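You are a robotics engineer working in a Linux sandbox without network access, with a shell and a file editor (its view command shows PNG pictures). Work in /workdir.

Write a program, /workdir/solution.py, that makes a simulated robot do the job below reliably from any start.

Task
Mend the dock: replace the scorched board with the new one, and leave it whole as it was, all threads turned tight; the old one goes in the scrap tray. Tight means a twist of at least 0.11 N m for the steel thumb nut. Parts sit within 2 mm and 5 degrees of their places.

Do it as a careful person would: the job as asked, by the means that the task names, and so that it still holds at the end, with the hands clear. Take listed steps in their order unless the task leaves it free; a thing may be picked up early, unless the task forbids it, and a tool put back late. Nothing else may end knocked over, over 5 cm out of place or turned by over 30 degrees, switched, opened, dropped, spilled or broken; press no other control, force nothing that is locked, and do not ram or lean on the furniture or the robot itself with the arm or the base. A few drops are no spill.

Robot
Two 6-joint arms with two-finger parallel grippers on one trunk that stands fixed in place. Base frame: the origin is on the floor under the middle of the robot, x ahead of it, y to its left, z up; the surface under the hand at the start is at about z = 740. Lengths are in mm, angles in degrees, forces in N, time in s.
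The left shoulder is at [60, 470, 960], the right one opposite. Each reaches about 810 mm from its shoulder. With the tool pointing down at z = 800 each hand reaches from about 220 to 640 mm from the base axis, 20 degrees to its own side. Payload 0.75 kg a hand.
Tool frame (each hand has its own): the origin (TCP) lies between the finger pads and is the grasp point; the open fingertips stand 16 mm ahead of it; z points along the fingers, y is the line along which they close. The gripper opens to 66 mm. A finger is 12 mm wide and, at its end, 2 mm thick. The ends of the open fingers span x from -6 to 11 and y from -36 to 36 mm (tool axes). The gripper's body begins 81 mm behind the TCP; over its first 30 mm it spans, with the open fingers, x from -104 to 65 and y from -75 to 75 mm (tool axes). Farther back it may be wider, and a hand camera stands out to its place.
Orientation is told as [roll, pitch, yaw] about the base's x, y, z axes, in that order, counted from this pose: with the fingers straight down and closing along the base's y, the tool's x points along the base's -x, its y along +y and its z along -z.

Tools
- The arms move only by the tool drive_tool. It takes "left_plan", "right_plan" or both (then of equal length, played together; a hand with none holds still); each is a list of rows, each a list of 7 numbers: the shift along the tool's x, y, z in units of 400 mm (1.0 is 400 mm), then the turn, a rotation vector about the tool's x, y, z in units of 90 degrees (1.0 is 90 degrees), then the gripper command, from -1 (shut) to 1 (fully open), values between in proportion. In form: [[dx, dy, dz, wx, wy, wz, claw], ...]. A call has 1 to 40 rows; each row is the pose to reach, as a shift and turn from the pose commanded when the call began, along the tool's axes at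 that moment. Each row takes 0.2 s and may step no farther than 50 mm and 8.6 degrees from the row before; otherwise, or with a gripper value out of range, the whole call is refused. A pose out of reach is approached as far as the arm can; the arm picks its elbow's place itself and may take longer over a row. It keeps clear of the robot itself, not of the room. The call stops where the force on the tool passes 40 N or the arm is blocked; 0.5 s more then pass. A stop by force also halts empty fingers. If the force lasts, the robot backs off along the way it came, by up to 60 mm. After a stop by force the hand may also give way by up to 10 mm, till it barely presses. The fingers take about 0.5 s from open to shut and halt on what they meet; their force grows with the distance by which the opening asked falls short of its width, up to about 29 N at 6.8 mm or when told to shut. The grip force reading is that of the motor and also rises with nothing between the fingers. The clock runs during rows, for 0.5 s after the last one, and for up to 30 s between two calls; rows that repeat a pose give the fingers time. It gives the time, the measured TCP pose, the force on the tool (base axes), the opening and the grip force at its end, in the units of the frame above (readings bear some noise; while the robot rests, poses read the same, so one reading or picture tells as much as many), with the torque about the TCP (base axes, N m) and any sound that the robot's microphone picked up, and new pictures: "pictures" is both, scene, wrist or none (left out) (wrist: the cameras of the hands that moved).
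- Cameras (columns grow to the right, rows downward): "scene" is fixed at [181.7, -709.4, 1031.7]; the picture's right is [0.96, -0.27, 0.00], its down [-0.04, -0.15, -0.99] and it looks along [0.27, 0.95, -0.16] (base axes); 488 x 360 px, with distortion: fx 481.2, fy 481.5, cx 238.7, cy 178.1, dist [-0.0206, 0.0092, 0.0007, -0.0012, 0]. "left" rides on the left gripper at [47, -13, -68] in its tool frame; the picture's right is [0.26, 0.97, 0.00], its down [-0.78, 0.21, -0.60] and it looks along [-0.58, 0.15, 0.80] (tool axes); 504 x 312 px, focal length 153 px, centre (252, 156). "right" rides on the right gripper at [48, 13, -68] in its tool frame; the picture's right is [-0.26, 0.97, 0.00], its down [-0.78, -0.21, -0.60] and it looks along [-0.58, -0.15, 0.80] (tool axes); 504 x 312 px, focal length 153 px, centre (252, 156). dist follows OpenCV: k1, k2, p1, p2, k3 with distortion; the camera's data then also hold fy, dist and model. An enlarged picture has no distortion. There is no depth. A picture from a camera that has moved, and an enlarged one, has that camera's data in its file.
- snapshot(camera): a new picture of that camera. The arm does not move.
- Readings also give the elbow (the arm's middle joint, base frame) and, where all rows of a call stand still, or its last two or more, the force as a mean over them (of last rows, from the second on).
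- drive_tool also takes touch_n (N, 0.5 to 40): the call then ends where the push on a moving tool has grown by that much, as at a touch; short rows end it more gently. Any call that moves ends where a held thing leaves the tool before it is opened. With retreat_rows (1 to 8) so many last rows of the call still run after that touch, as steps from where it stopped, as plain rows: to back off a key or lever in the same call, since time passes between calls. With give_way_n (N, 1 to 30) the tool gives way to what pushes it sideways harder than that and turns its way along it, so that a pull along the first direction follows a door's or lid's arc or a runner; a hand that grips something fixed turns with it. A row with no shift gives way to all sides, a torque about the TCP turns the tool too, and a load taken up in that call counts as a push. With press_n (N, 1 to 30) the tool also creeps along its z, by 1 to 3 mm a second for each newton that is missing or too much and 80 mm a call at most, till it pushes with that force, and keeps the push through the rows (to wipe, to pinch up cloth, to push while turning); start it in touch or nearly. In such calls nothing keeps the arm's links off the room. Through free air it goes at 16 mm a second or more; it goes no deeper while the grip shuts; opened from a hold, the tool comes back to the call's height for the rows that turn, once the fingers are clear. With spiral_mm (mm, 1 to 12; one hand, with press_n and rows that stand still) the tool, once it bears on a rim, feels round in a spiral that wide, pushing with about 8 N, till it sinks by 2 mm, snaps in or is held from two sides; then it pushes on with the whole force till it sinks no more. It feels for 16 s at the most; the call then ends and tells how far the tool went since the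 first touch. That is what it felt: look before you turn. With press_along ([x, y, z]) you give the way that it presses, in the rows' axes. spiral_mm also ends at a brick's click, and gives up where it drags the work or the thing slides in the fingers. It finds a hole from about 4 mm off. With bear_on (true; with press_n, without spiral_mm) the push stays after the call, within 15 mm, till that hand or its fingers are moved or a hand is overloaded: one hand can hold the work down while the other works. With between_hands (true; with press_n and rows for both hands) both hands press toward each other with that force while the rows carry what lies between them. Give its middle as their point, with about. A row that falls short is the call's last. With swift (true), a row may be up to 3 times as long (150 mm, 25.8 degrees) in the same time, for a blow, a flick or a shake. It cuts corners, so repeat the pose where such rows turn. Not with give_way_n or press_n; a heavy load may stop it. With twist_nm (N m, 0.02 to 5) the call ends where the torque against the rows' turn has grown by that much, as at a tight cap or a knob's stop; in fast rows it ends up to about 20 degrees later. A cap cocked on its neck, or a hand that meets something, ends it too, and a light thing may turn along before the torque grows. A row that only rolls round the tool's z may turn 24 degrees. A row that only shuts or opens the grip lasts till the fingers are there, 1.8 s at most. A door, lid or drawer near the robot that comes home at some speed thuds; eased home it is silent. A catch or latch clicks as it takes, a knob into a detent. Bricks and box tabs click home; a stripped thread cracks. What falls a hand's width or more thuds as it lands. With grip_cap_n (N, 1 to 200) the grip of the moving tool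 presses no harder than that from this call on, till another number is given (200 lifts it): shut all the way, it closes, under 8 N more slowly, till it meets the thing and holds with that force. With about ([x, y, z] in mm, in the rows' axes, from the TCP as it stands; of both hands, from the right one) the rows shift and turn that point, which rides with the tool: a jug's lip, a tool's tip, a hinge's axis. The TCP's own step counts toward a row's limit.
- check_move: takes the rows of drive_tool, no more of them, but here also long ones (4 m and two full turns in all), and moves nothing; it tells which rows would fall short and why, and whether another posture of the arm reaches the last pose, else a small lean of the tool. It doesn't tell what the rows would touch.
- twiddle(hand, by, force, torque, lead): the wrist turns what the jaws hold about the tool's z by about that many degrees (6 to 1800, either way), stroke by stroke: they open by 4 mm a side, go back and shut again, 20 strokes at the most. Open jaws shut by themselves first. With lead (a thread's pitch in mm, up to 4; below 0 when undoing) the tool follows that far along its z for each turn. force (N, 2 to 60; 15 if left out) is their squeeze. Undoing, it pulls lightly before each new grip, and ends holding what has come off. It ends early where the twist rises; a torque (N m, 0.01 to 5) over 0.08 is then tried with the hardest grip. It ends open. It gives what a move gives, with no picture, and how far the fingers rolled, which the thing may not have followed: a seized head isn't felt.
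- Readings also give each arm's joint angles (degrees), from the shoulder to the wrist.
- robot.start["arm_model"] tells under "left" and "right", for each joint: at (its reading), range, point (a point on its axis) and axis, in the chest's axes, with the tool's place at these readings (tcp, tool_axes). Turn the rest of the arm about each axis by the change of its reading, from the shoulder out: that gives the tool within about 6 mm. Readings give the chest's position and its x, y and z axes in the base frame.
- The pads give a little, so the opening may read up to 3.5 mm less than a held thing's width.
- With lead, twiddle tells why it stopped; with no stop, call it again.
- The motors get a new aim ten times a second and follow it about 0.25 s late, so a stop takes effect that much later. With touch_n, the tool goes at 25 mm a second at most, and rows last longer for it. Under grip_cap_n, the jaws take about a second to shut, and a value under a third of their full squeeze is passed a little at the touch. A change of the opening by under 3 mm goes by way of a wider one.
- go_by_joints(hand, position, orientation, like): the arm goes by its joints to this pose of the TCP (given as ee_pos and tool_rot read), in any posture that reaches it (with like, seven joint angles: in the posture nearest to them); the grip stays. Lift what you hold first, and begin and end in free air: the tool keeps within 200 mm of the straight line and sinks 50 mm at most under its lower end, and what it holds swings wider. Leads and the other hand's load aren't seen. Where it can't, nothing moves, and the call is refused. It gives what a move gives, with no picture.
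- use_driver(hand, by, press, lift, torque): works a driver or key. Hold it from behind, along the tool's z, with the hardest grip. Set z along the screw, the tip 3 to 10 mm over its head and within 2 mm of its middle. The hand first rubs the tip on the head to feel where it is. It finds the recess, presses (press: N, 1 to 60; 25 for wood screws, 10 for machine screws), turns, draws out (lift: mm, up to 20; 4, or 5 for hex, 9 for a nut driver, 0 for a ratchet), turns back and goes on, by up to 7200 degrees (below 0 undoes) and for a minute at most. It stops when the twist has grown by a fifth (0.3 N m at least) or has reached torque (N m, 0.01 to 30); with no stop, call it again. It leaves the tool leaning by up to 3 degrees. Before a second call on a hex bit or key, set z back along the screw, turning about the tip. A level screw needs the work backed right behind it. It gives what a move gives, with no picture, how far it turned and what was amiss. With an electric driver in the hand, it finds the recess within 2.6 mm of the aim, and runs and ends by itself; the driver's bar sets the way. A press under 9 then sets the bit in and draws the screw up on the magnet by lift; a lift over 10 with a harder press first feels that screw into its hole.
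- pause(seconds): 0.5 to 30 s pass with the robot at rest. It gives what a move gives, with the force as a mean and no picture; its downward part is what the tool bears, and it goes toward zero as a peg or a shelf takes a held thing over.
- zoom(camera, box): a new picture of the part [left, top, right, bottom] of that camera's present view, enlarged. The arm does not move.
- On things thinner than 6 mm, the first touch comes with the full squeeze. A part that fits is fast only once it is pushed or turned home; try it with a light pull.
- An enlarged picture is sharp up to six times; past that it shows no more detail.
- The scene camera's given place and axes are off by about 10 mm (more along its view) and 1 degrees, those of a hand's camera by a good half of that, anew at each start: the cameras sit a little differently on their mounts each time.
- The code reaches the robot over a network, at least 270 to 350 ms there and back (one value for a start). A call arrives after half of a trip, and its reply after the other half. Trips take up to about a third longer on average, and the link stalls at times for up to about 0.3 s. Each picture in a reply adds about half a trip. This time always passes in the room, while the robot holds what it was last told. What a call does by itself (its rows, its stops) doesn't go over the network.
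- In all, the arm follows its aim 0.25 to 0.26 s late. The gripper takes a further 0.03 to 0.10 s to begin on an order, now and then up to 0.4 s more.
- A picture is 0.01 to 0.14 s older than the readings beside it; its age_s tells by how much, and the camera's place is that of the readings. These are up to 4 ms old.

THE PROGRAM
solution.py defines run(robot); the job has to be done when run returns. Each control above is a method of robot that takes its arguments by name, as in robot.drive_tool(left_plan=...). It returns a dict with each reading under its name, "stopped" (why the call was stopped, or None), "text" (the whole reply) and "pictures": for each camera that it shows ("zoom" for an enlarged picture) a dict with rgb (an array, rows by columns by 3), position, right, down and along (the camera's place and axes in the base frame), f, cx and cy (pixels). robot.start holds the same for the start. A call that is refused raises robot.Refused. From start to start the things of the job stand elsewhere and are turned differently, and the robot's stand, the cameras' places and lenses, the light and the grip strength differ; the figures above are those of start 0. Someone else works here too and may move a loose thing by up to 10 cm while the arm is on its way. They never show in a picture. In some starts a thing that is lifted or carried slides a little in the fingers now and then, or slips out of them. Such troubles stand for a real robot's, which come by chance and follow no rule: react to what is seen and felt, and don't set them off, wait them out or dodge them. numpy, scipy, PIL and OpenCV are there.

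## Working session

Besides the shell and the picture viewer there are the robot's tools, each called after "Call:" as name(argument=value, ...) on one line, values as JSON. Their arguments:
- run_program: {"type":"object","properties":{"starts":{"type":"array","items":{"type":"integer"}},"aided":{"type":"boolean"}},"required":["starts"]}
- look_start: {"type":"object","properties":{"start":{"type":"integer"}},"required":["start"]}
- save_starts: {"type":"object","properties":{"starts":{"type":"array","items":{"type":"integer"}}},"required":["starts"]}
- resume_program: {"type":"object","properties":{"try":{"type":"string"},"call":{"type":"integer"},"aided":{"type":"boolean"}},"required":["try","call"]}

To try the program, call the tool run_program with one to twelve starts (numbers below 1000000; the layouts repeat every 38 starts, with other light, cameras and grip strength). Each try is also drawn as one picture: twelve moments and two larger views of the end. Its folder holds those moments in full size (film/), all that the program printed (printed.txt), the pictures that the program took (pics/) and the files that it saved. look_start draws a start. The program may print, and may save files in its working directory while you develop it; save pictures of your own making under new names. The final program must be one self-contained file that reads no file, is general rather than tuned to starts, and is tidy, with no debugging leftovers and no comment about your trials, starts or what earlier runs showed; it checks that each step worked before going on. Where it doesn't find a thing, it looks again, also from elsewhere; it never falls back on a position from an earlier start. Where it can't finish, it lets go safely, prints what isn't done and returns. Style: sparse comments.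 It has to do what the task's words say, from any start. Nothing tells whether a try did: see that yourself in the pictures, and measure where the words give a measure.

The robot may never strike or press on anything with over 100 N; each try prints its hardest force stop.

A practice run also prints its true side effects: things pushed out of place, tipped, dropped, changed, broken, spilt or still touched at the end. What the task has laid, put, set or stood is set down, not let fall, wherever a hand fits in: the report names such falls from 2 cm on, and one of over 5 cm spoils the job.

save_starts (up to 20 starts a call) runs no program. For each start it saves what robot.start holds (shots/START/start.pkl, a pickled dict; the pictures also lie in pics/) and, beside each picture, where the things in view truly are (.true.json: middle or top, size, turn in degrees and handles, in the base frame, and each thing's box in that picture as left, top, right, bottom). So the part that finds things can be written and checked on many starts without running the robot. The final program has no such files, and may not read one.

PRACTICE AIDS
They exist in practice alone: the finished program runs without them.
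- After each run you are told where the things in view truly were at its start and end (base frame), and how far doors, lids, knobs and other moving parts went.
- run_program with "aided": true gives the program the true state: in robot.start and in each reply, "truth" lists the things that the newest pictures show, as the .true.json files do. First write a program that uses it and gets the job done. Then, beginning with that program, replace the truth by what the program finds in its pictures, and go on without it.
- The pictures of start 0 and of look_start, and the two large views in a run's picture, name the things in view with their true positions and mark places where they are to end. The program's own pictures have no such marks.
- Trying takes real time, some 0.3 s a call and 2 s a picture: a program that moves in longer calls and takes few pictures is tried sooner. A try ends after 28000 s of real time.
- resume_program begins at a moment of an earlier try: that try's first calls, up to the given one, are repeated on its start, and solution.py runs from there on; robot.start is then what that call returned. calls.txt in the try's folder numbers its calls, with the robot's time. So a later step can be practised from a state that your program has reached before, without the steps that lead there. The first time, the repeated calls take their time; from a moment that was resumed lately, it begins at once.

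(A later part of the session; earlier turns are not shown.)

```bash
cd /workdir/dev; cat job.py
```

```text
from scene import *  #DEV
# ---------------------------------------------------------------- moving parts

HOUSING = np.array([(x, y, -81) for x in (-104, 65) for y in (-75, -25, 25, 75)] + [(52, 0, -58)], float)
FULL_GRIP, LIGHT_GRIP, NUT_OPENING, FACE, TIGHT = 200, 5, 22, 45, 0.13
ROOMY = TRUNK_FRONT + 92
PINCH = np.array([NUT_HOLD.offset, 0, TIP - 4])
Move = namedtuple("Move", "cost arm grasp target final")


def grasp_at(height, offset, lean, turn):
    """The hand in a part's frame, with its fingertips at this height."""
    dip = 4 * np.cos(np.radians(lean)) + 5 * np.sin(np.radians(abs(lean)))
    return flat(0, 0, height + dip, turn) @ pose(R=rot(-lean * Y) @ DOWN) @ pose((-offset, 0, 4 - TIP))


def facing(part, arm, T):
    """A round part is taken to face away from the arm's shoulder."""
    return flat(T[..., 0, 3], T[..., 1, 3], T[..., 2, 3], arm.bearing(T)) if part.round else T


class Job(Scene):
    """A place is the base, the tray, or None for anywhere on the table."""

    berth, stop, tried = None, None, ()

    def effort(self, part, arm, grasp, T, slack=0.0):
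        """The arm's strain with the part at these poses; infinite where the hand's housing would meet something."""
        hand = facing(part, arm, T) @ grasp
        strain = arm.strain(hand, slack)
        if tilt_of(grasp) < 168 and np.isfinite(strain).any():
            points = np.swapaxes(hand[..., :3, :3] @ HOUSING.T + hand[..., :3, 3:], -1, -2)
            for other in self.resting(part):
                low = points[..., 2] < other.T[2, 3] + other.size[2] + 11 - slack
                above = other.covers(other.T, points, (10 if other is self.base else 30) - slack)
                strain = np.where((low & above).any(-1), np.inf, strain)
        return strain

    def grasps(self, part):
        """Each arm and grasp for a part, and how little it is to be liked for its lean or for having failed."""
        if part.round:
            ways = [(0, lean, (lean / 10) ** 2) for lean in range(0, 37, 2)]
            ways += [(turn, lean, 4 - lean / 8) for turn in (-70, 70) for lean in (0, -16, -28) if not part.fitted]
        else:
            ways = [(turn, lean, (lean / 20) ** 2) for turn in (0, 180) for lean in range(-24, 41, 4)]
        for arm in self.arms:
            for turn, lean, cost in ways:
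                grasp = grasp_at(part.hold.height, part.hold.offset, lean, turn)
                like = sum(move.arm is arm and norm(rotvec(grasp @ inv(move.grasp))) < 7 for move in self.tried[1:])
                yield arm, grasp, cost + like

    def targets(self, part, place):
        if place is None:
            poses, costs = self.spots(part)
            for kept in (self.berth, self.stop):
                if part.round and kept is not None:
                    costs = costs + 5 * self.cover.covers(kept, poses[:, :3, 3], 55)
            if part is self.cover and self.berth is not None:
                costs = costs + norm((poses - self.berth)[:, :2, 3]) / 15 + np.abs(yaw_of(poses @ inv(self.berth))) / 20
            return poses, costs + (0 if part.round else np.abs(wrap(yaw_of(poses) - yaw_of(part.T))) / 150)
        if place is self.base:
            return (place.T @ part.seat)[None], np.zeros(1)
        x, yaw, flip = (v.ravel() for v in np.meshgrid((0, -8, 8), (0, -10, 10, -20, 20), (0, 180)))
        return place.T @ flat(x, 0, TRAY_FLOOR, yaw + flip), np.abs(x) / 20 + (yaw / 18) ** 2

    def best_move(self, part, place, shunned=()):
        """A part's next move: to the place, or to a stop on the table from which another grasp gets it there."""
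        if self.arm.load is part:
            ways, slack = [(self.arm, inv(self.arm.held), 0.0)], 8.0
        else:
            ways, slack = [(arm, grasp, cost + self.effort(part, arm, grasp, part.T) + 0.2 * (arm is not self.arm))
                           for arm, grasp, cost in self.grasps(part)], 0.0

        def moves(poses, costs, final):
            for arm, grasp, cost in ways:
                if np.isfinite(cost) and len(poses):
                    total = cost + costs + self.effort(part, arm, grasp, poses, slack if place and final else 0.0)
                    yield Move(total.min(), arm, grasp, facing(part, arm, poses[total.argmin()]), final)

        poses, costs = self.targets(part, place)
        for T in shunned:
            costs = np.where(norm((poses - T)[:, :2, 3]) < 40, np.inf, costs)
        options = [Move(np.inf, None, None, None, False), *moves(poses, costs, True)]
        if place and min(move.cost for move in options) > 5:
            stops, stop_costs = self.targets(part, None)
            onward = np.full(len(stops), np.inf)
            for arm, grasp, cost in self.grasps(part):
                cost += (costs + self.effort(part, arm, grasp, poses)).min()
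                if np.isfinite(cost):
                    onward = np.minimum(onward, cost + self.effort(part, arm, grasp, stops, -8.0))
            options += moves(stops, stop_costs + onward + 1, False)
        return min(options, key=lambda move: move.cost)

    def choose_berth(self):
        """Choose a place for the cover that leaves a way for both boards; True if there is one."""
        cover, home, tried, ways = self.cover, self.cover.T, [], []
        self.berth = None
        while len(tried) < 12:
            aside = self.best_move(cover, None, tried)
            if aside.cost + 5 >= min((way[0] for way in ways), default=np.inf):
                break
            tried.append(aside.target)
            cover.T = aside.target
            fit = self.best_move(self.new, self.base)
            cost = aside.cost + fit.cost + (self.best_move(self.old, self.tray).cost if self.old.fitted else 2)
            cover.T = home
            if np.isfinite(cost):
                ways.append((cost, aside.target, None if fit.final else fit.target))
        _, self.berth, self.stop = min(ways, key=lambda way: way[0], default=(None,) * 3)
        print("    berth", len(tried), [(round(w[0], 1), w[1][:2, 3]) for w in ways])  #DEV
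        return bool(ways)

    def plan(self, part, place):
        best = self.best_move(part, place)
        if best.arm is None:
            raise Hopeless(f"no arm can take the {part.name} where it must go")
        print("    plan", part.name, best.arm.name, "cost %.1f lean %.0f" % (best.cost, 180 - tilt_of(best.grasp)), best.target[:3, 3], round(yaw_of(best.target)), best.final)  #DEV
        return best

    def hover(self, part, hand, opening):
        """Come to rest a little above the pose that hand() gives, and look at the part from there."""
        self.visit(part, hand(), opening)
        self.travel(shifted(hand(), 34 * Z))
        self.arm.move(shifted(hand(), 22 * Z), 5)
        self.sight(part, 1.5 * FINE, ROUGH)

    def approach(self, part, grasp):
        """Bring the open fingers round a part."""
        arm = self.arm

        def hand(height=0.0):
            return facing(part, arm, part.T) @ pose(height * Z) @ grasp

        self.hover(self.face if part.fitted else part, hand, part.hold.opening)
        arm.descend([hand(18), hand(14)])
        self.sight(part, FINE, ROUGH)
        arm.move(hand(13))
        arm.settle(1.5)
        arm.descend([hand(4), hand()])
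        if arm.error()[2] < -3:
            raise Failure(f"the fingers met something beside the {part.name}")
        arm.settle(1.2, height=2.0)

    def check_hold(self):
        """Make sure that the load is in the fingers, and see how it sits there."""
        arm, part = self.arm, self.arm.load
        slight, large = np.array([(2, 2, 2, 1, 3, 1), (6, 3, 8, 3, 15, 3)]) * (1, 1, 1, 1, 1, 0.01 if part.round else 1)
        best = Fit(None)
        for height, doubt in ((0, slight), (0, large), (5, large), (-5, large)):
            if best.merit < 0.66 and abs(arm.gap - part.hold.gap) < 4:
                found = arm.see(part.shape, shifted(arm.T @ arm.held, height * Z), doubt, in_hand=True)
                best = max(best, found, key=lambda f: f.merit)
        if best.merit < 0.58:
            raise Failure(f"the {part.name} does not sit in the fingers")
        arm.held = inv(arm.T) @ best.T

    def close_on(self, part):
        arm = self.arm
        before = arm.error()
        arm.grip(0, grip_cap_n=FULL_GRIP)
        if abs(arm.gap - part.hold.gap) > 3:
            arm.grip(part.hold.opening)
            raise Failure(f"the fingers missed the {part.name}")
        arm.held = inv(arm.T) @ facing(part, arm, part.T)
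        arm.held[1, 3] = 0.0
        if part.fitted:
            arm.ease((arm.error() - before) * (1, 1, 0))

    def take(self, part, grasp):
        if part.round and part.fitted:
            self.unscrew(part)
        else:
            self.approach(part, grasp)
        self.close_on(part)
        if part.fitted and part.round:
            self.try_lift(part)
        elif part.fitted and part is self.cover:
            self.arm.draw_up(part.hold.entry - 3)
        elif part.fitted:
            self.draw_off(part)
        self.arm.load, part.fitted = part, False
        self.rise()
        self.check_hold()

    def nudge(self, part):
        """Slide a part away from the trunk till the open hand has room at it, with shut fingers in its frame or behind its coil."""
        away = part.T[:3, 1] * np.sign(part.T[0, 1])
        there = shifted(part.T, away * (ROOMY - part.T[0, 3]) / max(away[0], 0.5))
        behind, height = (3, COVER_TOP - 1) if part is self.cover else (26, 6)
        hooks = [shifted(grasp_at(height, PAD_X, lean, -yaw_of(part.T)), -behind * np.sign(part.T[0, 1]) * Y)
                 for lean in range(-8, -37, -4)]
        ways = [(self.effort(part, arm, hook, np.array([part.T, there]), 3).sum() - tilt_of(hook) / 10, arm, hook)
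                for arm in self.arms for hook in hooks]
        cost, arm, hook = min(ways, key=lambda way: way[0])
        if np.isinf(cost) or any(other.covers(other.T, part.area(there), 8).any() for other in (self.base, self.tray)):
            raise Hopeless(f"the {part.name} lies too near the trunk")
        push = (there - part.T)[:3, 3]
        self.use(arm)
        self.visit(part, part.T @ hook, 66)
        hand = part.T @ hook
        self.travel(hand, 2)
        arm.descend([shifted(hand, height * Z) for height in (25, 14, 9)])
        arm.follow([(hand, 2), (shifted(hand, push + 6 * away), 3), (shifted(hand, push + 3 * Z), 3)])
        part.T = shifted(part.T, push)
        self.visit(part, self.over(part.T, 90), part.hold.opening)

    def drags_dock(self, start, height):
        """Lift a board this far from where the hand was; True if the dock then hangs on it by the pins."""
        arm, rest = self.arm, self.base.T
        arm.lift(start[2, 3] + height)
        tipped = rest @ turned(np.eye(4), 1.3 * height * X, np.array([0, -28, -7]))
        view = arm.shoot(self.base.area(rest, 8))
        level = arm.see(BASE, rest, (4, 4, 2, 0.5, 0.5, 1), view=view)
        tipped = arm.see(BASE, tipped, (4, 4, 3, 4, 2, 2), view=view)
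        print("    drags", level.merit, tipped.merit, tilt_of(tipped.T)); tr()  #DEV
        return tipped.merit > level.merit and tilt_of(tipped.T) > 3.5

    def draw_off(self, part):
        """Lift a board off its pins, on which it binds if the hand strays lengthwise."""
        arm, lengthwise, aside = self.arm, self.base.T[:3, 0], 0.0
        for _ in range(6):
            down, start, arm.load = arm.goal, arm.T, part
            arm.move(shifted(down, 5 * Z + aside * lengthwise), 2)
            if not any(self.drags_dock(start, height) for height in (4.5, 9.5)):
                return
            aside -= 1.5 * np.sign((arm.T - start)[:3, 3] @ lengthwise)
            arm.lower(down, np.arange(4, -6, -2.0))
            self.release(part.T, part.hold.opening)
            arm.settle(1.0)
            self.close_on(part)
        arm.grip(part.hold.opening)
        raise Failure(f"the {part.name} binds on its pins")

    def release(self, T, opening):
        """Let go of the load, which rests at T."""
        arm = self.arm
        arm.ease(arm.error()[2] * Z)
        arm.grip(opening)
        arm.load.T, arm.load = T, None

    def is_bare(self, part, T):
        arm, points = self.arm, part.area(T, 14, 4)
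        self.travel(arm.vantage(points, self.aloft(T @ inv(arm.held))))
        view = arm.shoot(points)
        pixels = view.project(points)
        shown = view.inside(pixels)
        for step in ((-9, -9), (-9, 9), (9, -9), (9, 9)):
            shown &= np.isinf(view.cast(arm.bodies(arm.T) + self.around(part, T), pixels + step)[0])
        coloured = sample(np.max(view.colour, axis=0), pixels[None])[0] > 0.6
        print("    bare", shown.sum(), (shown & coloured).sum())  #DEV
        return (shown & coloured).sum() < 2

    def set_down(self, part, T, tray=None):
        arm = self.arm
        self.travel(T @ inv(arm.held))
        arm.move(shifted(T @ inv(arm.held), 26 * Z), 6)
        self.check_hold()
        if tray:
            inside = inv(tray.T) @ T
            self.sight(tray, 1.5 * FINE, ROUGH)
            T = tray.T @ inside
        hand = T @ inv(arm.held)
        arm.descend([shifted(hand, height * Z) for height in (20, 10)])
        borne = arm.lower(hand, np.arange(8, -18, -2.0))
        if (arm.T - hand)[2, 3] > 4:
            # Friction in the joints can feel like an early touch.
            borne = arm.lower(arm.goal, np.arange(-2, -24, -2.0))
        if not borne:
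            raise Failure(f"nothing bears the {part.name}")
        rest = arm.T @ arm.held
        print("    touch at %.1f" % (rest - T)[2, 3])  #DEV
        if (rest - T)[2, 3] > 10:
            self.free &= ~part.covers(T, CELLS)
            raise Failure(f"something lies under the {part.name}")
        arm.correct(shifted(arm.T, (T - rest)[2, 3] * Z))
        self.release(flat(*rest[:2, 3], T[2, 3], yaw_of(rest)), part.hold.opening)
        arm.move(shifted(arm.goal, 26 * Z), 4)
        self.sight(part, FINE, ROUGH)

    def aim(self, part):
        """Look once more at the pins or the stud that the load is about to go over; True if they were where expected."""
        before = self.base.T
        if part is self.new:
            self.sight(self.base, np.array([6, 6, 3, 0.2, 0.2, 0.2]), ROUGH)
        elif part.round:
            foot = before @ pose(part.seat[0, 3] * X)
            tip = apply(foot, STUD_TOP * Z)
            found, likeness = self.arm.shoot(circle(*tip[:2], 12, tip[2])).against_teal((STUD, foot), tip)
            print("    stud %.2f" % likeness, found - tip)  #DEV
            if likeness > 0.5:
                self.put_dock(shifted(before, found - tip))
            if likeness < 0.8:
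                return False
        return norm((self.base.T - before)[:3, 3]) < 3

    def work_down(self, part, seat):
        """Lower the load; where it lands on top of its pins or studs, draw it across them, lane by lane."""
        arm, entry, holes = self.arm, part.hold.entry, part.hold.holes
        outward, across = flat(0, 0, 0, arm.bearing(seat))[:3, :2].T
        width = 0.9 if part.round else 1.5

        def heights():
            return (apply(arm.T @ arm.held, holes) - apply(seat, holes))[:, 2]

        for lane, back in ((0, 0.3), (0, 2), (1, 2), (-1, 2), (2, 2), (-2, 2)):
            hand = shifted(seat, width * (lane * across - back * outward)) @ inv(arm.held)
            arm.move(shifted(hand, (entry + 3) * Z), 2)
            arm.settle(0.6, apply(arm.held, holes))
            arm.lower(hand, np.arange(entry + 1, -9, -2.0))
            print("    lands at", (apply(arm.T @ arm.held, holes) - apply(seat, holes)).round(1).tolist(), lane)  #DEV
            if heights().mean() > 0.4 * entry and arm.drag(outward, width * (back + 2.5)):
                arm.lower(arm.goal, np.arange(-2, -entry - 9, -2.0))
            self.check_hold()
            print("    rests at", (apply(arm.T @ arm.held, holes) - apply(seat, holes)).round(1).tolist())  #DEV
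            centred = norm((arm.T @ arm.held - seat)[:2, 3]) < 3 * width
            if centred and np.abs(heights()).max() < 0.5 * entry and np.ptp(heights()) < 3:
                return True
            arm.ease(arm.error())
            arm.draw_up(entry + 1 - min(heights().min(), entry))
        return False

    def insert(self, part):
        """Put the load over its pins or studs."""
        arm, entry = self.arm, part.hold.entry

        def seat():
            return facing(part, arm, self.base.T @ part.seat)

        def hand(height):
            return shifted(seat(), height * Z) @ inv(arm.held)

        for _ in range(3):
            self.recall(self.base)
            if part is not self.cover:
                self.visit(self.face, hand(0))
            self.travel(hand(entry + 34))
            for _ in range(3):
                arm.move(hand(entry + (26 if part.round else 14)), 4)
                self.check_hold()
                if self.aim(part):
                    break
            arm.descend([hand(entry + 9), hand(entry + 5)])
            self.check_hold()
            if self.work_down(part, seat()):
                self.release(seat(), NUT_OPENING if part.round else part.hold.opening)
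                part.fitted = True
                return
            if part.round:
                self.try_lift(part)
            self.rise()
        raise Failure(f"the {part.name} would not go on")

    def put(self, part, place):
        """Set the load down; True if that is at the place."""
        for _ in range(4):
            move = self.plan(part, place)
            if move.final and place is self.base:
                self.insert(part)
                return True
            if move.final and place is self.tray:
                self.visit(place, move.target @ move.grasp)
                move = self.plan(part, place)
                if move.final:
                    self.set_down(part, move.target, place)
                    return True
            self.recall(self.base)
            if self.is_bare(part, move.target):
                self.set_down(part, move.target)
                return move.final
            self.free &= ~part.covers(move.target, CELLS, 10)
        raise Failure(f"there is no room for the {part.name}")

    def recover(self, part):
        """After a failed step, empty the hand and learn where the part is."""
        arm = self.arm
        if arm.load:
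            arm.grip(0)
            if abs(arm.gap - part.hold.gap) < 4:
                self.put(part, None)
                return
        arm.grip(max(part.hold.opening, arm.gap))
        if arm.load:
            last = arm.T @ arm.held
            arm.load, part.T = None, flat(*last[:2, 3], TABLE_TOP, yaw_of(last))
            self.find(part)
        self.rise()

    def shift(self, part, place):
        """Move a part once; True if it is then at the place."""
        if part.fitted and place is self.base:
            return True
        if not self.arm.load:
            if place is self.tray and place.covers(place.T, part.area(part.T)).all():
                return True
            if part is self.cover and place and part.T[2, 3] > TABLE_TOP + 1:
                return self.shift(part, None) and False
            if not part.round and self.best_move(part, place).arm is None:
                if part.T[0, 3] < ROOMY - 10:
                    return self.nudge(part)
                if part.colour == GREEN and self.choose_berth():
                    self.bring(self.cover, None)
            move = self.plan(part, place)
            self.tried += (move,)
            self.use(move.arm)
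            if part is self.cover and place and move.final:
                # The cover will hide the base from the hand that carries it.
                self.hover(self.base, lambda: self.base.T @ move.grasp, part.hold.opening)
            self.take(part, move.grasp)
        return self.put(part, place)

    def bring(self, part, place):
        failed, self.tried = False, ()
        for _ in range(8):
            try:
                if failed:
                    self.recover(part)
                failed = False
                if self.shift(part, place):
                    if part.round and place:
                        self.screw(part)
                    return
            except Hopeless:
                raise
            except Failure as failure:
                print(f"Trying again: {failure}.")
                tr(); save(self, self.done)  #DEV
                failed = not isinstance(failure, Moved)
        raise Failure(f"too many tries with the {part.name} failed")

    # ------------------------------------------------------------ the thumb nuts

    def spindle(self, nut):
        """The pose of the hand that turns a nut, leaning no more than keeps the elbow bent."""
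        arm, height = self.arm, COVER_TOP + 3.5 + 0.4 * (nut.seat[2, 3] - COVER_TOP)
        tips = flat(*nut.T[:2, 3], self.base.T[2, 3] + height, arm.bearing(nut.T))
        for lean in range(30):
            hand = tips @ pose(4 * Z, rot(-lean * Y) @ DOWN) @ pose(-PINCH)
            if norm(apply(arm.as_read(hand), -WRIST * Z) - arm.shoulder) < 564 + lean:
                break
        return hand

    def note_height(self, nut, height):
        nut.seat[2, 3] = COVER_TOP + np.clip(height, 0, THREAD)
        self.put_dock(self.base.T)

    def gauge(self, nut):
        """Come over a nut on its stud, and see how far it stands above the cover."""
        arm = self.arm
        for last in (False, False, True):
            arm.grip(max(NUT_OPENING, arm.opening))
            self.visit(self.cover, self.spindle(nut), NUT_OPENING)
            self.travel(shifted(self.spindle(nut), 34 * Z))
            for height, doubt in ((24, 9), (13, 4)):
                arm.descend([shifted(self.spindle(nut), height * Z)])
                found = arm.see(NUT, nut.T, (doubt, doubt, 4, 0.3, 0.3, 0.01), self.around(nut))
                if found.merit < 0.7:
                    self.find(nut)
                    raise Moved("a thumb nut was not seen on its stud")
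                self.put_dock(shifted(self.base.T, (found.T - nut.T)[:3, 3] * (1, 1, 0)))
            print("    gauge %.1f of %.1f" % ((found.T - self.base.T)[2, 3] - COVER_TOP, nut.seat[2, 3] - COVER_TOP)); tr()  #DEV
            slant = arm.first_skews.setdefault(nut, arm.skew) @ arm.skew.T
            print("    slant %.1f" % tilt_of(slant), slant[:, 2])  #DEV
            if last or tilt_of(slant) < 1.7:
                return (found.T - self.base.T)[2, 3] - COVER_TOP
            self.reseat(slant[:, 2])

    def reseat(self, downhill):
        """Push the dock, with the open fingers astride it, off a stop of its holder that it has ridden up on."""
        turning, move, across = self.arm, self.plan(self.cover, None), self.base.T[:3, 1]
        self.use(move.arm)
        self.approach(self.cover, shifted(move.grasp, -8 * Z))
        hand = self.arm.goal
        self.arm.follow([(shifted(hand, 13 * np.sign(downhill @ across) * across), 1), (hand, 1.5)])
        self.use(turning)

    def pinch(self, hand, force):
        """Take a new grip on a nut, turning the hand to this pose where the open fingers clear the cover's frame."""
        arm = self.arm
        if arm.opening != NUT_OPENING:
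            arm.grip(NUT_OPENING)
        arm.lift(hand[2, 3] + 8, 3)
        arm.move(shifted(hand, 10 * Z))
        arm.descend([shifted(hand, 3 * Z), hand])
        arm.settle(2.0, height=2.0)
        arm.way[1] = 0.15
        arm.grip(0, grip_cap_n=force)

    def stroke(self, nut, angle, torque=None):
        """Turn a nut anticlockwise in one grip: a light one, or a hard one up to a torque; True if that was met."""
        arm = self.arm
        start, *arc = arm.arc(self.spindle(nut), PINCH, np.linspace(-angle / 2, angle / 2, 17), abs(angle) == FACE)
        self.pinch(start, FULL_GRIP if torque else LIGHT_GRIP)
        met = arm.follow([(T, 30) for T in arc], **({"twist_nm": torque} if torque else {}))
        if TRUTH[0]: arm.shoot(apply(nut.T, NUT.points), 60); print("    stroke", angle, "lean %.0f" % (180 - tilt_of(start))); tr()  #DEV
        if abs(arm.gap - nut.hold.gap) > 3:
            raise Failure("the fingers slid off a thumb nut")
        self.note_height(nut, nut.seat[2, 3] - COVER_TOP + PITCH * angle / 360)
        return met

    def spin(self, nut, height):
        """Run a loose nut to this height; odd numbers of its faces bring each new grip onto two of them."""
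        while faces := round((height + COVER_TOP - nut.seat[2, 3]) / PITCH * 360 / FACE):
            self.stroke(nut, np.sign(faces) * FACE * max(n for n in (1, 3, 5, 7) if n <= abs(faces)))

    def unscrew(self, nut):
        """End with the nut in the grip: let go at the thread's end, it may catch again."""
        self.gauge(nut)
        for doubt in (0.9, 1.6, 2.0):
            while nut.seat[2, 3] < COVER_TOP + 0.15:
                self.stroke(nut, FACE, 0.6)
            self.spin(nut, THREAD - 0.1)
            height = self.gauge(nut)
            if height > THREAD - doubt:
                self.spin(nut, THREAD)
                return self.stroke(nut, FACE)
            self.note_height(nut, height if height > 2 else 0)
        raise Failure("a thumb nut would not come undone")

    def try_lift(self, nut):
        """Lift a nut till its stud shows under it, and put it back if the dock comes along instead."""
        arm, down, arm.load = self.arm, self.arm.goal, nut
        arm.draw_up(self.base.T[2, 3] + STUD_TOP + 10 - (arm.T @ arm.held)[2, 3])
        stud = np.vstack([circle(nut.seat[0, 3], 0, 1.6, z) for z in np.arange(COVER_TOP, STUD_TOP)])
        view = arm.shoot(apply(self.base.T, stud), 20)
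        pixels = view.project(apply(self.base.T, stud))
        shown = np.isinf(view.cast(arm.bodies(arm.T), pixels)[0])
        teal = sample(view.colour[TEAL], pixels[None])[0] > 0.35
        print("    risen", shown.sum(), (shown & teal).sum()); tr()  #DEV
        if (shown & teal).sum() > 0.85 * shown.sum():
            # Tipping has drawn the dock off the far stops of its holder.
            down = shifted(down, 2.5 * unit((self.base.T - nut.T)[:3, 3] * (1, 1, 0)))
            arm.descend([shifted(down, height * Z) for height in (11, 8, 6)])
            arm.lower(down, np.arange(4, -9, -2.0))
            self.release(nut.T, NUT_OPENING)
            nut.fitted = True
            self.note_height(nut, THREAD - 0.2)
            raise Failure("a thumb nut was caught on its thread")

    def screw(self, nut):
        self.gauge(nut)
        for doubt in (1.0, 2.0, THREAD / 2):
            self.stroke(nut, -FACE)
            self.spin(nut, 0)
            height = self.gauge(nut)
            if height < doubt:
                return self.tighten(nut)
            self.note_height(nut, height - 0.3)
        raise Failure("a thumb nut would not run down its thread")

    def tighten(self, nut):
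        """Turn a nut till it has borne the twist twice; the harder stroke between may be more than the grip can give."""
        for _ in range(12):
            if self.stroke(nut, -FACE, TIGHT):
                twist = next((t for t in (1.6 * TIGHT, TIGHT) if self.stroke(nut, -FACE, t)), None)
                if twist and self.gauge(nut) < THREAD / 2:
                    print(f"A thumb nut is down and has borne {twist:.2f} N m.")
                    return self.rise()
        raise Failure("a thumb nut would not come tight")

    def stand_clear(self):
        """Set down whatever is still held, and take the hand away."""
        arm = self.arm or self.arms[0]
        with suppress(Failure):
            if arm.load:
                self.put(arm.load, None)
        with suppress(Failure):
            if arm.load:
                arm.lower(arm.goal, np.arange(-3, TABLE_TOP - arm.goal[2, 3], -3.0))
        with suppress(Failure):
            arm.grip(min(66, arm.gap + 10))
            arm.load = None
            self.use(None)

    def steps(self):
        first, second = self.nuts
        return [("find the things", self.survey),
                ("choose a place for the cover", self.choose_berth),
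                ("take off the first thumb nut", lambda: self.bring(first, None)),
                ("take off the second thumb nut", lambda: self.bring(second, None)),
                ("lift off the cover", lambda: self.bring(self.cover, None)),
                ("put the scorched board in the tray", lambda: self.bring(self.old, self.tray)),
                ("fit the new board", lambda: self.bring(self.new, self.base)),
                ("put the cover back", lambda: self.bring(self.cover, self.base)),
                ("tighten the second thumb nut", lambda: self.bring(second, self.base)),
                ("tighten the first thumb nut", lambda: self.bring(first, self.base))]


def run(robot):
    job = Job(robot)
    steps = job.steps()
    try:
        while steps:
            steps[0][1]()
            steps.pop(0)
        print("The dock is mended.")
    except Failure as failure:
        print(f"Stopped: {failure}. Not done: {', '.join(name for name, _ in steps)}.")
    job.stand_clear()
```

```bash
cd /workdir/dev; cat geo.py shape.py models.py arm.py
```

```text
from collections import namedtuple
from contextlib import suppress

import cv2
import numpy as np
from scipy.ndimage import gaussian_filter1d
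from scipy.signal import fftconvolve
from scipy.spatial.transform import Rotation

# ---------------------------------------------------------------- poses (4 x 4, mm and degrees)

X, Y, Z = np.eye(3)
DOWN = np.diag([-1.0, 1.0, -1.0])


def rot(vector):
    return Rotation.from_rotvec(np.asarray(vector, float), degrees=True).as_matrix()


def rotvec(R):
    return Rotation.from_matrix(R[:3, :3]).as_rotvec(degrees=True)


def pose(p=(0, 0, 0), R=None):
    T = np.eye(4)
    T[:3, 3] = p
    if R is not None:
        T[:3, :3] = R[:3, :3]
    return T


def inv(T):
    return pose(-T[:3, :3].T @ T[:3, 3], T[:3, :3].T)


def apply(T, points):
    return np.asarray(points, float) @ T[:3, :3].T + T[:3, 3]


def shifted(T, d):
    return pose(T[:3, 3] + d, T)


def turned(T, vector, about):
    R = rot(vector)
    return pose(about - R @ about, R) @ T


def yaw_of(T):
    return np.degrees(np.arctan2(T[..., 1, 0] - T[..., 0, 1], T[..., 0, 0] + T[..., 1, 1]))


def tilt_of(T):
    return np.degrees(np.arccos(np.clip(T[2, 2], -1, 1)))


def flat(x, y, z, yaw=0.0):
    x, y, z, yaw = np.broadcast_arrays(x, y, z, np.radians(yaw))
    c, s, nil = np.cos(yaw), np.sin(yaw), 0 * yaw
    rows = [c, -s, nil, x, s, c, nil, y, nil, nil, nil + 1, z, nil, nil, nil, nil + 1]
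    return np.stack(rows, axis=-1).reshape(*yaw.shape, 4, 4)


def norm(v):
    return np.linalg.norm(v, axis=-1)


def unit(v):
    return v / np.maximum(norm(v), 1e-9)[..., None]


def wrap(angle, period=360.0):
    return (angle + period / 2) % period - period / 2


def ramp(v, low, high):
    return np.clip((v - low) / (high - low), 0, 1)

from geo import *  #DEV
# ---------------------------------------------------------------- shapes made of convex solids

TEAL, GREEN, YELLOW, RED, BLUE, BLACK, STEEL, GREY, TABLE, HIDDEN = range(10)
HUES = {TEAL: (184, 22), GREEN: (135, 26), YELLOW: (45, 18), RED: (0, 16), BLUE: (225, 24)}


def ring(x0, x1, y0, y1, z, cut=0.0):
    if not cut:
        return np.array([(x0, y0, z), (x1, y0, z), (x1, y1, z), (x0, y1, z)], float)
    return np.array([(x0 + cut, y0, z), (x1 - cut, y0, z), (x1, y0 + cut, z), (x1, y1 - cut, z),
                     (x1 - cut, y1, z), (x0 + cut, y1, z), (x0, y1 - cut, z), (x0, y0 + cut, z)], float)


def circle(x, y, r, z, n=20):
    a = np.arange(n) * 2 * np.pi / n
    r = r * (1 + (np.pi / n) ** 2 / 3)
    return np.c_[x + r * np.cos(a), y + r * np.sin(a), np.full(n, float(z))]


def box(colour, x, y, length, width, z0, z1, cut=0.0, edges="outline"):
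    span = (x - length / 2, x + length / 2, y - width / 2, y + width / 2)
    return colour, ring(*span, z0, cut), ring(*span, z1, cut), edges


def cylinder(colour, x, y, r, z0, z1, r_top=None, edges="outline", n=20):
    return colour, circle(x, y, r, z0, n), circle(x, y, r_top or r, z1, n), edges


class Shape:
    """Solids (colour, lower ring, upper ring, edges); edges is outline, rim, both, all or none."""

    def __init__(self, solids):
        planes, self.first, ends, faces, owner, kind = [], [], [], [], [], []
        for k, (_, low, high, edges) in enumerate(solids):
            n, f = len(low), len(planes)
            middle = (low.mean(0) + high.mean(0)) / 2
            after = np.roll(np.arange(n), -1)
            normals = np.vstack([np.cross(low, low[after]).sum(0), np.cross(high, high[after]).sum(0),
                                 np.cross(high[after] - low, high - low[after])])
            points = np.vstack([low.mean(0), high.mean(0), (low + high + low[after] + high[after]) / 4])
            normals = unit(normals) * np.sign(((points - middle) * normals).sum(1))[:, None]
            planes += list(np.c_[normals, (normals * points).sum(1)])
            self.first.append(f)
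            outline = edges in ("outline", "both", "all")
            for i, j in enumerate(after):
                ends += [(low[i], low[j]), (high[i], high[j]), (low[j], high[j])]
                faces += [(f, f + 2 + i), (f + 1, f + 2 + i), (f + 2 + i, f + 2 + j)]
                kind += [(outline, edges == "all"), (outline, edges in ("rim", "both", "all")), (outline, edges == "all")]
                owner += [k] * 3
        self.planes, self.ends, self.faces = np.array(planes), np.array(ends), np.array(faces)
        self.owner, self.kind = np.array(owner), np.array(kind)
        self.colours = np.array([s[0] for s in solids])
        self.tops = np.array([s[2].mean(0) for s in solids])
        self.hulls = [np.vstack(s[1:3]) for s in solids]
        self.points = self.ends[self.kind.any(1)].reshape(-1, 3) if self.kind.any() else self.hulls[0]
        self.middle = (self.points.min(0) + self.points.max(0)) / 2

    def cast(self, eye, rays):
        """Distance and number of the first solid that each ray meets."""
        slope = (rays @ self.planes[:, :3].T).astype(np.float32)
        slope[slope == 0] = 1e-9
        t = (self.planes[:, 3] - self.planes[:, :3] @ eye).astype(np.float32) / slope
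        enter = np.maximum.reduceat(np.where(slope < 0, t, 0), self.first, axis=1)
        leave = np.minimum.reduceat(np.where(slope > 0, t, np.inf), self.first, axis=1)
        enter[enter >= leave] = np.inf
        return enter.min(1), enter.argmin(1)

    def contour(self, eye, spacing):
        """Edge number and place along it for points on the edges that show from eye."""
        front = (self.planes[:, :3] @ eye > self.planes[:, 3])[self.faces]
        shown = np.flatnonzero(self.kind[:, 0] & (front[:, 0] != front[:, 1]) | self.kind[:, 1] & front[:, 0])
        size = norm(unit(self.ends[shown, 0] - eye) - unit(self.ends[shown, 1] - eye)) + 1e-9
        total = np.cumsum(size)
        at = np.arange(spacing / 2, total[-1] if len(total) else 0, spacing)
        k = np.searchsorted(total, at)
        return shown[k], 1 - (total[k] - at) / size[k]

    def at(self, edge, t):
        return self.ends[edge, 0] + (self.ends[edge, 1] - self.ends[edge, 0]) * t[:, None]

from vis import *  #DEV
# ---------------------------------------------------------------- the parts, measured in their own frames

TIP, PAD_X = 16.0, 3.8
STUDS, STUD_TOP, PIN_TOP = (50.0, -55.0), 36.3, 12.7
DOCK_HEIGHT, COVER_TOP, BOARD_SEAT, TRAY_FLOOR = 12.0, 27.0, 5.0, 4.0
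NUT_HEIGHT, NUT_RADII, THREAD, PITCH = 10.5, (7.5, 2.7), 4.8, 0.8


def fingers(gap):
    def section(z, side, extra=0.0):
        h = TIP - z
        r = ring(PAD_X - 4.97 - 0.3606 * h, PAD_X + 4.97 + 0.1185 * h,
                 gap / 2 - 0.1 + 0.1 * h, gap / 2 + 1.61 + 0.4503 * h + extra, z)
        r[2:, 0] += (0.074 * h, -0.074 * h)
        return r * (1, side, 1)

    solids = []
    for side in (-1, 1):
        knuckle = ring(-26, 27, gap / 2 + 4, gap / 2 + 42, -40) * (1, side, 1)
        solids += [(BLACK, section(-22, side), section(TIP, side), "outline"),
                   (HIDDEN, section(-40, side, 2), section(-22, side), "none"),
                   (HIDDEN, knuckle - 18 * Z, knuckle, "none")]
    return Shape(solids)


def cover_solids():
    solids = [(TEAL, ring(-64.9, 64.9, -27.95, 27.95, 0.8), ring(-64.9, 64.9, -27.8, 27.8, COVER_TOP), "rim")]
    for k in (-1, 1):
        solids += [box(BLACK, -2.5, 4.05 + k * 10.5, 70, 3, 27, 32.9), box(BLACK, -2.5 + k * 33.5, 4.05, 3, 24, 27, 32.9)]
    return solids + [box(YELLOW, 6 * k - 11.5, 4.05, 2.6, 7.5, 27, 28.3) for k in range(4)]


def stud_solids(x):
    return [cylinder(STEEL, x, 0, 2.5, 24, STUD_TOP - 1), cylinder(STEEL, x, 0, 2.5, STUD_TOP - 1, STUD_TOP, 1.52)]


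def base_solids():
    solids = [box(TABLE, 0, 0, 129.8, 55.8, -7, 0, 1.2, "rim"), box(GREY, 0, 0, 154, 82, -12, -7, 2.5, "none")]
    for x in STUDS:
        solids += [cylinder(STEEL, x, 0, 2.95, 0, 24)] + stud_solids(x)
    for x in (-35, 35):
        solids += [cylinder(STEEL, x, 15, 1.9, 5, 10), cylinder(STEEL, x, 15, 1.9, 10, PIN_TOP, 0.8)]
    return solids


def board_solids(scorched):
    solids = [box(GREEN, 0, 0, 82, 42, 0, 1.6, 0.8), box(BLACK, 0, 0, 21.9, 13.8, 1.6, 14.8)]
    for x in (-35, 35):
        solids += [cylinder(YELLOW, x, 15, 3.67, 1.6, 1.62, edges="rim"), cylinder(STEEL, x, 15, 2.35, 1.6, 1.64, edges="rim")]
    for y in (0, -12):
        solids += [cylinder(BLUE, -24, y, 4.5, 1.6, 12.3, edges="none"), cylinder(STEEL, -24, y, 3.85, 12.3, 12.4, edges="rim")]
    if scorched:
        return solids + [box(BLACK, 0, 0, 12.6, 19.7, 1.6, 15.2), box(BLACK, 24, -1, 34, 26, 1.6, 1.61, 4, "none")]
    return solids + [box(YELLOW, 0, 0, 12.6, 19.7, 1.6, 15.2), box(BLACK, 25, -3, 9.9, 9.9, 1.6, 3.9)]


NUT = Shape([cylinder(STEEL, 0, 0, NUT_RADII[0], 0, NUT_HEIGHT, edges="rim"),
             cylinder(STEEL, 0, 0, NUT_RADII[1], NUT_HEIGHT, NUT_HEIGHT + 0.02, edges="rim")])
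STUD = Shape(stud_solids(0))
COVER = Shape(cover_solids() + [cylinder(BLACK, x, 0, 3.16, 27, 27.02, edges="rim") for x in STUDS])
FITTED_COVER = Shape(cover_solids() + [cylinder(HIDDEN, x, 0, 9, 27, 44, edges="none") for x in STUDS])
BASE = Shape(base_solids())
NEW_BOARD, OLD_BOARD = Shape(board_solids(False)), Shape(board_solids(True))
TRAY = Shape([box(RED, 0, 0, 124.9, 84.7, 2, 19.5, 4)])

# The fingertips' height on a part, the pads' offset, the opening round it and on it, the height over
# its seat at which it meets its pins or studs, and its holes for them.
Hold = namedtuple("Hold", "height offset opening gap entry holes")
BOARD_HOLD = Hold(4.5, PAD_X, 32, 18.9, PIN_TOP - BOARD_SEAT, [(-35, 15, 0), (35, 15, 0)])
COVER_HOLD = Hold(14.0, PAD_X, 66, 54.9, STUD_TOP - 24, [(x, 0, 24) for x in STUDS])
NUT_HOLD = Hold(3.5, 2.0, 26, 13.5, STUD_TOP - COVER_TOP - THREAD, [(0, 0, 0)])
from models import *  #DEV
# ---------------------------------------------------------------- one arm and its camera

LOG = []  #DEV
LINK, WRIST, REACH, TRUNK_FRONT, TRUNK_TOP = 302.9, 200.0, 586.0, 182.0, 851.0
BULK = np.array([(x, y, -90) for x in (-25, 25) for y in (-76, 76)] + [(60, 0, -100), (60, 0, -74)], float)
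MOTOR = np.array([(-108, y, -107) for y in (-22, 22)], float)


class Failure(Exception):
    """A step did not work."""


class Chain:
    """The six joints of an arm, in the frame of its readings."""

    def __init__(self, start, name):
        model, used = start["arm_model"][name], [0, 1, 3, 4, 5, 6]
        self.home = np.array(model["at"])[used]
        self.points = np.array(model["point"])[used] + start["chest position"]
        self.axes = unit(np.array(model["axis"])[used])
        self.tool = pose(np.add(model["tcp"], start["chest position"]),
                         Rotation.from_matrix(np.transpose(model["tool_axes"])).as_matrix())

    def links(self, q):
        T = [np.eye(4)]
        for R, point in zip(rot(self.axes * (q - self.home)[:, None]), self.points):
            T.append(T[-1] @ pose(point - R @ point, R))
        return T

    def forward(self, q):
        return self.links(q)[-1] @ self.tool

    def jacobian(self, q, point):
        links = self.links(q)
        axes = np.array([L[:3, :3] @ a for L, a in zip(links, self.axes)])
        levers = point - np.array([apply(L, p) for L, p in zip(links, self.points)])
        return np.vstack([np.radians(np.cross(axes, levers)).T, axes.T])

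    def solve(self, T, q):
        for _ in range(60):
            here = self.forward(q)
            miss = np.r_[T[:3, 3] - here[:3, 3], rotvec(T @ inv(here))]
            if np.abs(miss).max() < 1e-3 and q[2] > 15 and q[4] > 5:
                return np.r_[q[:5], np.clip(wrap(q[5]), -173, 173)]
            step = np.linalg.lstsq(self.jacobian(q, here[:3, 3]), miss, rcond=None)[0]
            q = q + step / max(1.0, np.abs(step).max() / 20)
        raise Failure("a pose is out of reach")


class Arm:
    """Poses are the readings, corrected by what the hand's camera has seen of level things."""

    def __init__(self, robot, name):
        self.robot, self.name, self.reply = robot, name, robot.start
        self.side = 1 if name == "left" else -1
        self.chain = Chain(robot.start, name)
        self.shoulder = self.chain.points[1]
        self.reading, self.offset, self.skew = self.read(), np.zeros(3), np.eye(3)
        self.corrections, self.first_skews = {}, {}
        self.goal, self.opening = self.reading, 66.0
        self.command, self.wanted, self.way, self.lag = self.joints, self.joints, np.zeros(6), np.zeros(6)
        self.adrift = True
        picture = robot.start["pictures"][name]
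        self.mount = self.given_mount = inv(self.reading) @ camera_pose(picture)
        self.lens, self.tint = View(picture, self.mount), None
        self.load, self.held = None, None

    def get(self, key):
        return np.array(self.reply[f"{self.name}_{key}"], float)

    def read(self):
        R = Rotation.from_euler("xyz", self.get("tool_rot"), degrees=True).as_matrix()
        return pose(self.get("ee_pos"), R @ DOWN)

    @property
    def joints(self):
        return self.chain.solve(self.reading, np.delete(self.get("joint angles"), 2))

    @property
    def T(self):
        return self.as_true(self.reading)

    @property
    def gap(self):
        return float(self.get("finger_gap"))

    def as_true(self, T):
        return pose(T[:3, 3] + self.offset, self.skew @ T[:3, :3])

    def as_read(self, T):
        return pose(T[:3, 3] - self.offset, self.skew.T @ T[:3, :3])

    def adopt(self, offset, skew):
        goal = self.as_read(self.goal)
        self.offset, self.skew = offset, skew
        self.goal = self.as_true(goal)

    def correct(self, T):
        """Take T as the hand's true pose now."""
        self.adopt((T - self.reading)[:3, 3], T[:3, :3] @ self.reading[:3, :3].T)

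    def bearing(self, T):
        away = T[..., :3, 3] - self.offset - self.shoulder
        return np.degrees(np.arctan2(away[..., 1], away[..., 0]))

    def strain(self, T, slack=0.0):
        """How awkward these poses are for the arm; infinite where it cannot take them."""
        closing, along = T[..., :3, 1] @ self.skew, T[..., :3, 2] @ self.skew
        wrist = T[..., :3, 3] - self.offset - WRIST * along - self.shoulder
        reach, across = norm(wrist), unit(np.cross(Z, wrist))
        bend = np.sqrt(np.maximum(LINK ** 2 - reach ** 2 / 4, 0))[..., None]
        hinge = np.cross(unit(wrist / 2 + bend * np.cross(across, unit(wrist))), along)
        roll = np.degrees(np.arccos(np.clip((unit(hinge) * closing).sum(-1), -1, 1)))
        bulk, motor = (points @ np.swapaxes(T[..., :3, :3], -1, -2) @ self.skew + T[..., None, :3, 3] - self.offset
                       - (TRUNK_FRONT, 0, TRUNK_TOP) for points in (BULK, MOTOR))
        room = np.minimum(bulk[..., 0].min(-1), np.maximum(motor[..., 0], 3 * motor[..., 2]).min(-1))
        able = (reach < REACH + slack) & (reach > 200) & (room > -slack)
        able &= ((hinge * across).sum(-1) > 0.3) & (roll < 165 + slack)
        return np.where(able, ramp(reach, 520, REACH) ** 2 + ramp(room, 40, 0) / 2 + reach / 1000 + roll / 400, np.inf)

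    def call(self, control, **arguments):
        try:
            self.reply = getattr(self.robot, control)(**arguments)
        except self.robot.Refused as refusal:
            self.start_afresh()
            raise Failure(f"a move of the {self.name} arm was refused ({refusal})")
        self.reading = self.read()
        log_call(self, control, arguments)  #DEV

    def start_afresh(self):
        self.goal, self.wanted, self.way, self.lag = self.T, self.joints, np.zeros(6), np.zeros(6)
        self.command, self.adrift = self.wanted + self.lead(self.wanted), True

    def anchor(self):
        """Make the commanded pose known, by an absolute move to where the hand is."""
        self.start_afresh()
        T = self.chain.forward(self.command)
        angles = Rotation.from_matrix(T[:3, :3] @ DOWN).as_euler("xyz", degrees=True)
        self.call("go_by_joints", hand=self.name, position=T[:3, 3].tolist(), orientation=angles.tolist(),
                  like=np.insert(self.command, 2, 0).tolist())
        self.adrift = False

    def lead(self, q):
        """How far the joints' commands must run ahead to make up for weight and friction."""
        load = norm((apply(self.chain.forward(q), -WRIST * Z) - self.shoulder)[:2]) / 500
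        return self.lag + (0, -1.09 * load, -0.5, 0, 0, 0) + self.way * (0.1, 0.84 * load, 0.28, 0.1, 0.12, 0.25)

    def play(self, legs, **options):
        """Go through legs (joints, opening or None, rows at least); True if the twist asked for ended them."""
        path = []
        for end, opening, least in legs:
            self.opening = self.opening if opening is None else opening
            change = end - self.wanted
            n = int(np.ceil(max(least, np.abs(change[[0, 3, 4, 5]]).sum() / 23, np.abs(change[:5]).max() / 5)))
            for k in range(1, n + 1):
                self.way = np.clip(self.way + change / n / (0.4, 0.25, 0.6, 1, 1, 1), -1, 1)
                q = self.wanted + change * k / n
                path.append((q + self.lead(q), self.opening))
            self.wanted = end
        for k in range(0, len(path), 40):
            part, origin = path[k:k + 40], inv(self.chain.forward(self.command))
            steps = [(origin @ self.chain.forward(q), opening) for q, opening in part]
            rows = [[float(v) for v in (*d[:3, 3] / 400, *rotvec(d) / 90, np.clip(opening / 33 - 1, -1, 1))]
                    for d, opening in steps]
            self.command = part[-1][0]
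            self.call("drive_tool", **{f"{self.name}_plan": rows}, swift=True, **options)
            if self.reply["stopped"] or "out of reach" in self.reply["text"]:
                self.start_afresh()
                if "twist_nm" in options and "torque" in str(self.reply["stopped"]):
                    return True
                raise Failure(f"the {self.name} arm fell short ({self.reply['stopped']})")
        return False

    def follow(self, legs, opening=None, **options):
        """Go through legs (pose, mm a row)."""
        q, here, plan = self.wanted, self.goal, []
        for T, step in legs:
            q = self.chain.solve(self.as_read(T), q)
            plan.append((q, opening, max(1.0, norm(T[:3, 3] - here[:3, 3]) / step)))
            here = T
        self.goal = here
        return self.play(plan, **options)

    def move(self, T, step=30.0, opening=None):
        self.follow([(T, step)], opening)

    def grip(self, opening, **options):
        self.play([(self.wanted, opening, 2)], **options)

    def arc(self, T, point, angles, plumb):
        """Poses turned round a point of the hand by waist and wrist alone, about the plumb line or the hand's axis."""
        T, used = self.as_read(T), [0, 3, 5]
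        middle, pivot = self.chain.solve(T, self.wanted), apply(T, point)
        J = self.chain.jacobian(middle, pivot)
        rates = np.linalg.lstsq(np.vstack([J[:3], self.skew @ J[3:]])[:, used], np.r_[0, 0, 0, Z], rcond=None)[0]
        for angle in angles:
            q = middle.copy()
            q[used] += angle * (rates if plumb else self.side * Z)
            q[[0, 4]] += np.linalg.solve(J[:2, [0, 4]], (pivot - apply(self.chain.forward(q), point))[:2])
            yield self.as_true(self.chain.forward(q))

    def error(self, points=TIP * Z):
        return apply(self.goal, points) - apply(self.T, points)

    def trim(self, sideways=0.5, height=0.5):
        """Make up for part of the present error with the waist, the shoulder and the wrist."""
        used = [0, 1, 4, 5]
        J = self.chain.jacobian(self.wanted, apply(self.reading, TIP * Z))[np.ix_([0, 1, 2, 5], used)]
        miss = np.r_[self.error(), rotvec(self.goal @ inv(self.T))[2]] * (sideways, sideways, height, sideways)
        self.lag[used] = np.clip(self.lag[used] + np.linalg.solve(J, miss), -2.5, 2.5)

    def settle(self, within, points=TIP * Z, height=np.inf):
        """Nudge the hand till these points of it are that near to their goal, sideways and in height."""
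        for _ in range(12):
            error = self.error()
            level = abs(error[2]) < height
            if level and norm(self.error(points)[..., :2]).max() < within:
                return
            self.trim(min(0.5, 0.8 / norm(error[:2])), 0.0 if level else 0.35)
            self.way[1] = -0.1 if level else -0.7 * np.sign(error[2])
            self.play([(self.wanted, None, 1)])
        if norm(self.error(points)[..., :2]).max() > within + 2 or abs(self.error()[2]) > height + 2:
            raise Failure(f"something holds the {self.name} hand off its place")

    def descend(self, poses):
        """Go slowly through these poses, making up for part of the error before each."""
        for T in poses:
            self.trim(0.35, 0.5)
            self.move(T, 3.0)

    def lower(self, T, heights):
        """Go down through these heights over T till something bears the hand; True if it does."""
        free, force = -np.inf, np.inf
        for height in heights:
            free, force = max(free, min(self.error()[2], 1)), min(force, self.get("contact_force")[2])
            self.move(shifted(T, height * Z), 1.0)
            short = free - self.error()[2]
            if short > 3.5 or short > 1.2 and self.get("contact_force")[2] > max(5, force + 3):
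                return True
        return False

    def drag(self, way, length):
        """Swing the hand from the wrist, this far along what bears it or till it sinks; True if it does."""
        start, top = self.goal, self.T[2, 3]
        for _ in range(int(length) + 5):
            self.move(turned(self.goal, np.degrees(np.cross(way, Z)) / WRIST, apply(self.goal, -WRIST * Z)), 0.5)
            if self.T[2, 3] < top - 1.2:
                return True
            if (self.T - start)[:3, 3] @ way > length:
                break
            self.goal = shifted(self.goal, -max(0.0, self.error()[2] + 2.2) * Z)
        return False

    def draw_up(self, by):
        """Raise the hand in short steps, keeping it right over the place where it is."""
        top, stray = self.T[2, 3] + by, self.error() * (1, 1, 0)
        self.trim(1.0, 0.0)
        self.goal = shifted(self.goal, -stray)
        for _ in range(int(by) + 4):
            if self.T[2, 3] < top:
                self.trim(0.6, 0.0)
                self.move(shifted(self.goal, 2 * Z), 1.0)

    def lift(self, top, beyond=0.8):
        """Raise the hand till it truly is at this height."""
        for _ in range(5):
            if self.T[2, 3] < top:
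                self.move(shifted(self.goal, (top - self.T[2, 3] + beyond) * Z), 1.2 + beyond)

    def ease(self, by):
        """Stop pushing: take this much of the error off the goal."""
        self.goal = shifted(self.goal, -by)
        self.wanted, self.way[1] = self.chain.solve(self.as_read(self.goal), self.wanted), 0.0
        self.play([(self.wanted, None, 1)])

    def bodies(self, T, opening=None):
        hand = [(fingers(opening or self.gap), T)]
        return hand + [(self.load.shape, T @ self.held)] if self.load else hand

    def vantage(self, points, near, opening=None):
        """The pose, level with the one given, from which the camera best sees these points."""
        steps = np.arange(-200, 201, 20)
        shifts = np.array([(x, y, 0) for x in steps for y in steps], float)
        shifts = shifts[np.isfinite(self.strain(np.array([shifted(near, d) for d in shifts]), 8))]
        if not len(shifts):
            raise Failure(f"the {self.name} hand cannot get near enough to look")
        self.lens.cam = near @ self.mount
        pixels = self.lens.project(points - shifts[:, None]).reshape(-1, 2)
        shown = self.lens.inside(pixels, 4)
        shown[shown] = np.isinf(self.lens.cast(self.bodies(near, opening), pixels[shown])[0])
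        return shifted(near, shifts[np.argmax(shown.reshape(len(shifts), -1).mean(1) - norm(shifts) / 400)])

    def shoot(self, points=None, margin=8.0):
        """A picture of these points, enlarged as far as they allow."""
        self.lens.cam = self.T @ self.mount
        size = self.lens.size.astype(float)
        low, high = np.zeros(2), size
        if points is not None:
            pixels = self.lens.project(points)
            low, high = np.clip(pixels.min(0) - margin, 0, size), np.clip(pixels.max(0) + margin, 0, size)
        half = size / 2 * np.clip(((high - low) / size).max(), 1 / 6, 1)
        middle = np.clip((low + high) / 2, half, size - half)
        reply = self.robot.zoom(camera=self.name, box=[float(v) for v in (*(middle - half), *(middle + half))])
        picture = reply["pictures"]["zoom"]
        self.reading = camera_pose(picture) @ inv(self.given_mount)
        log_zoom(self, reply)  #DEV
        detail = 0 if points is None else picture["f"] / norm(np.mean(points, axis=0) - self.lens.cam[:3, 3])
        return View(picture, self.T @ self.mount, self.tint, 2 if detail > 4.5 and np.ptp(points, axis=0).max() < 30 else 1)

    def see(self, shape, T, doubt, others=(), view=None, spread=None, in_hand=False):
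        """Fit a body that should lie near T."""
        if view is None:
            scale = self.lens.f / norm(apply(T, shape.middle) - (self.T @ self.mount)[:3, 3])
            view = self.shoot(apply(T, shape.points), 3 + 1.3 * scale * doubt[0])
        hand = self.bodies(self.T)
        if in_hand:
            T = hand.pop()[1]
        found = Fitter([view], [shape], T, [*hand, *others], doubt).best(spread)
        note(self, shape, T, doubt, [*hand[1:], *others], spread, found)  #DEV
        return found

    def calibrate(self):
        """Find how the camera sits on the hand, from the outline of the fingers at two openings."""
        views, shapes = [], []
        for opening in (34, 62):
            self.grip(opening)
            views.append(self.shoot(apply(self.T, [(4, -38, 30), (4, 38, 30), (-5, 0, -15)]), 14))
            views[-1].cam = self.mount
            shapes.append(fingers(self.gap))
        best = Fit(np.eye(4))
        for start in np.vstack([np.zeros(3), 6 * np.eye(3), -6 * np.eye(3)]):
            found = Fitter(views, shapes, pose(start), (), (7, 7, 7, 0.5, 0.5, 0.5), self.mount[:3, 3]).best()
            best = max(best, found, key=lambda f: f.merit)
            if best.merit > 0.85:
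                break
        print("    mount", best.score, best.support, best.T[:3, 3], rotvec(best.T))  #DEV
        if best.merit > 0.6:
            self.mount, self.tint = inv(best.T) @ self.mount, views[-1].tint
        return best.merit > 0.85
```

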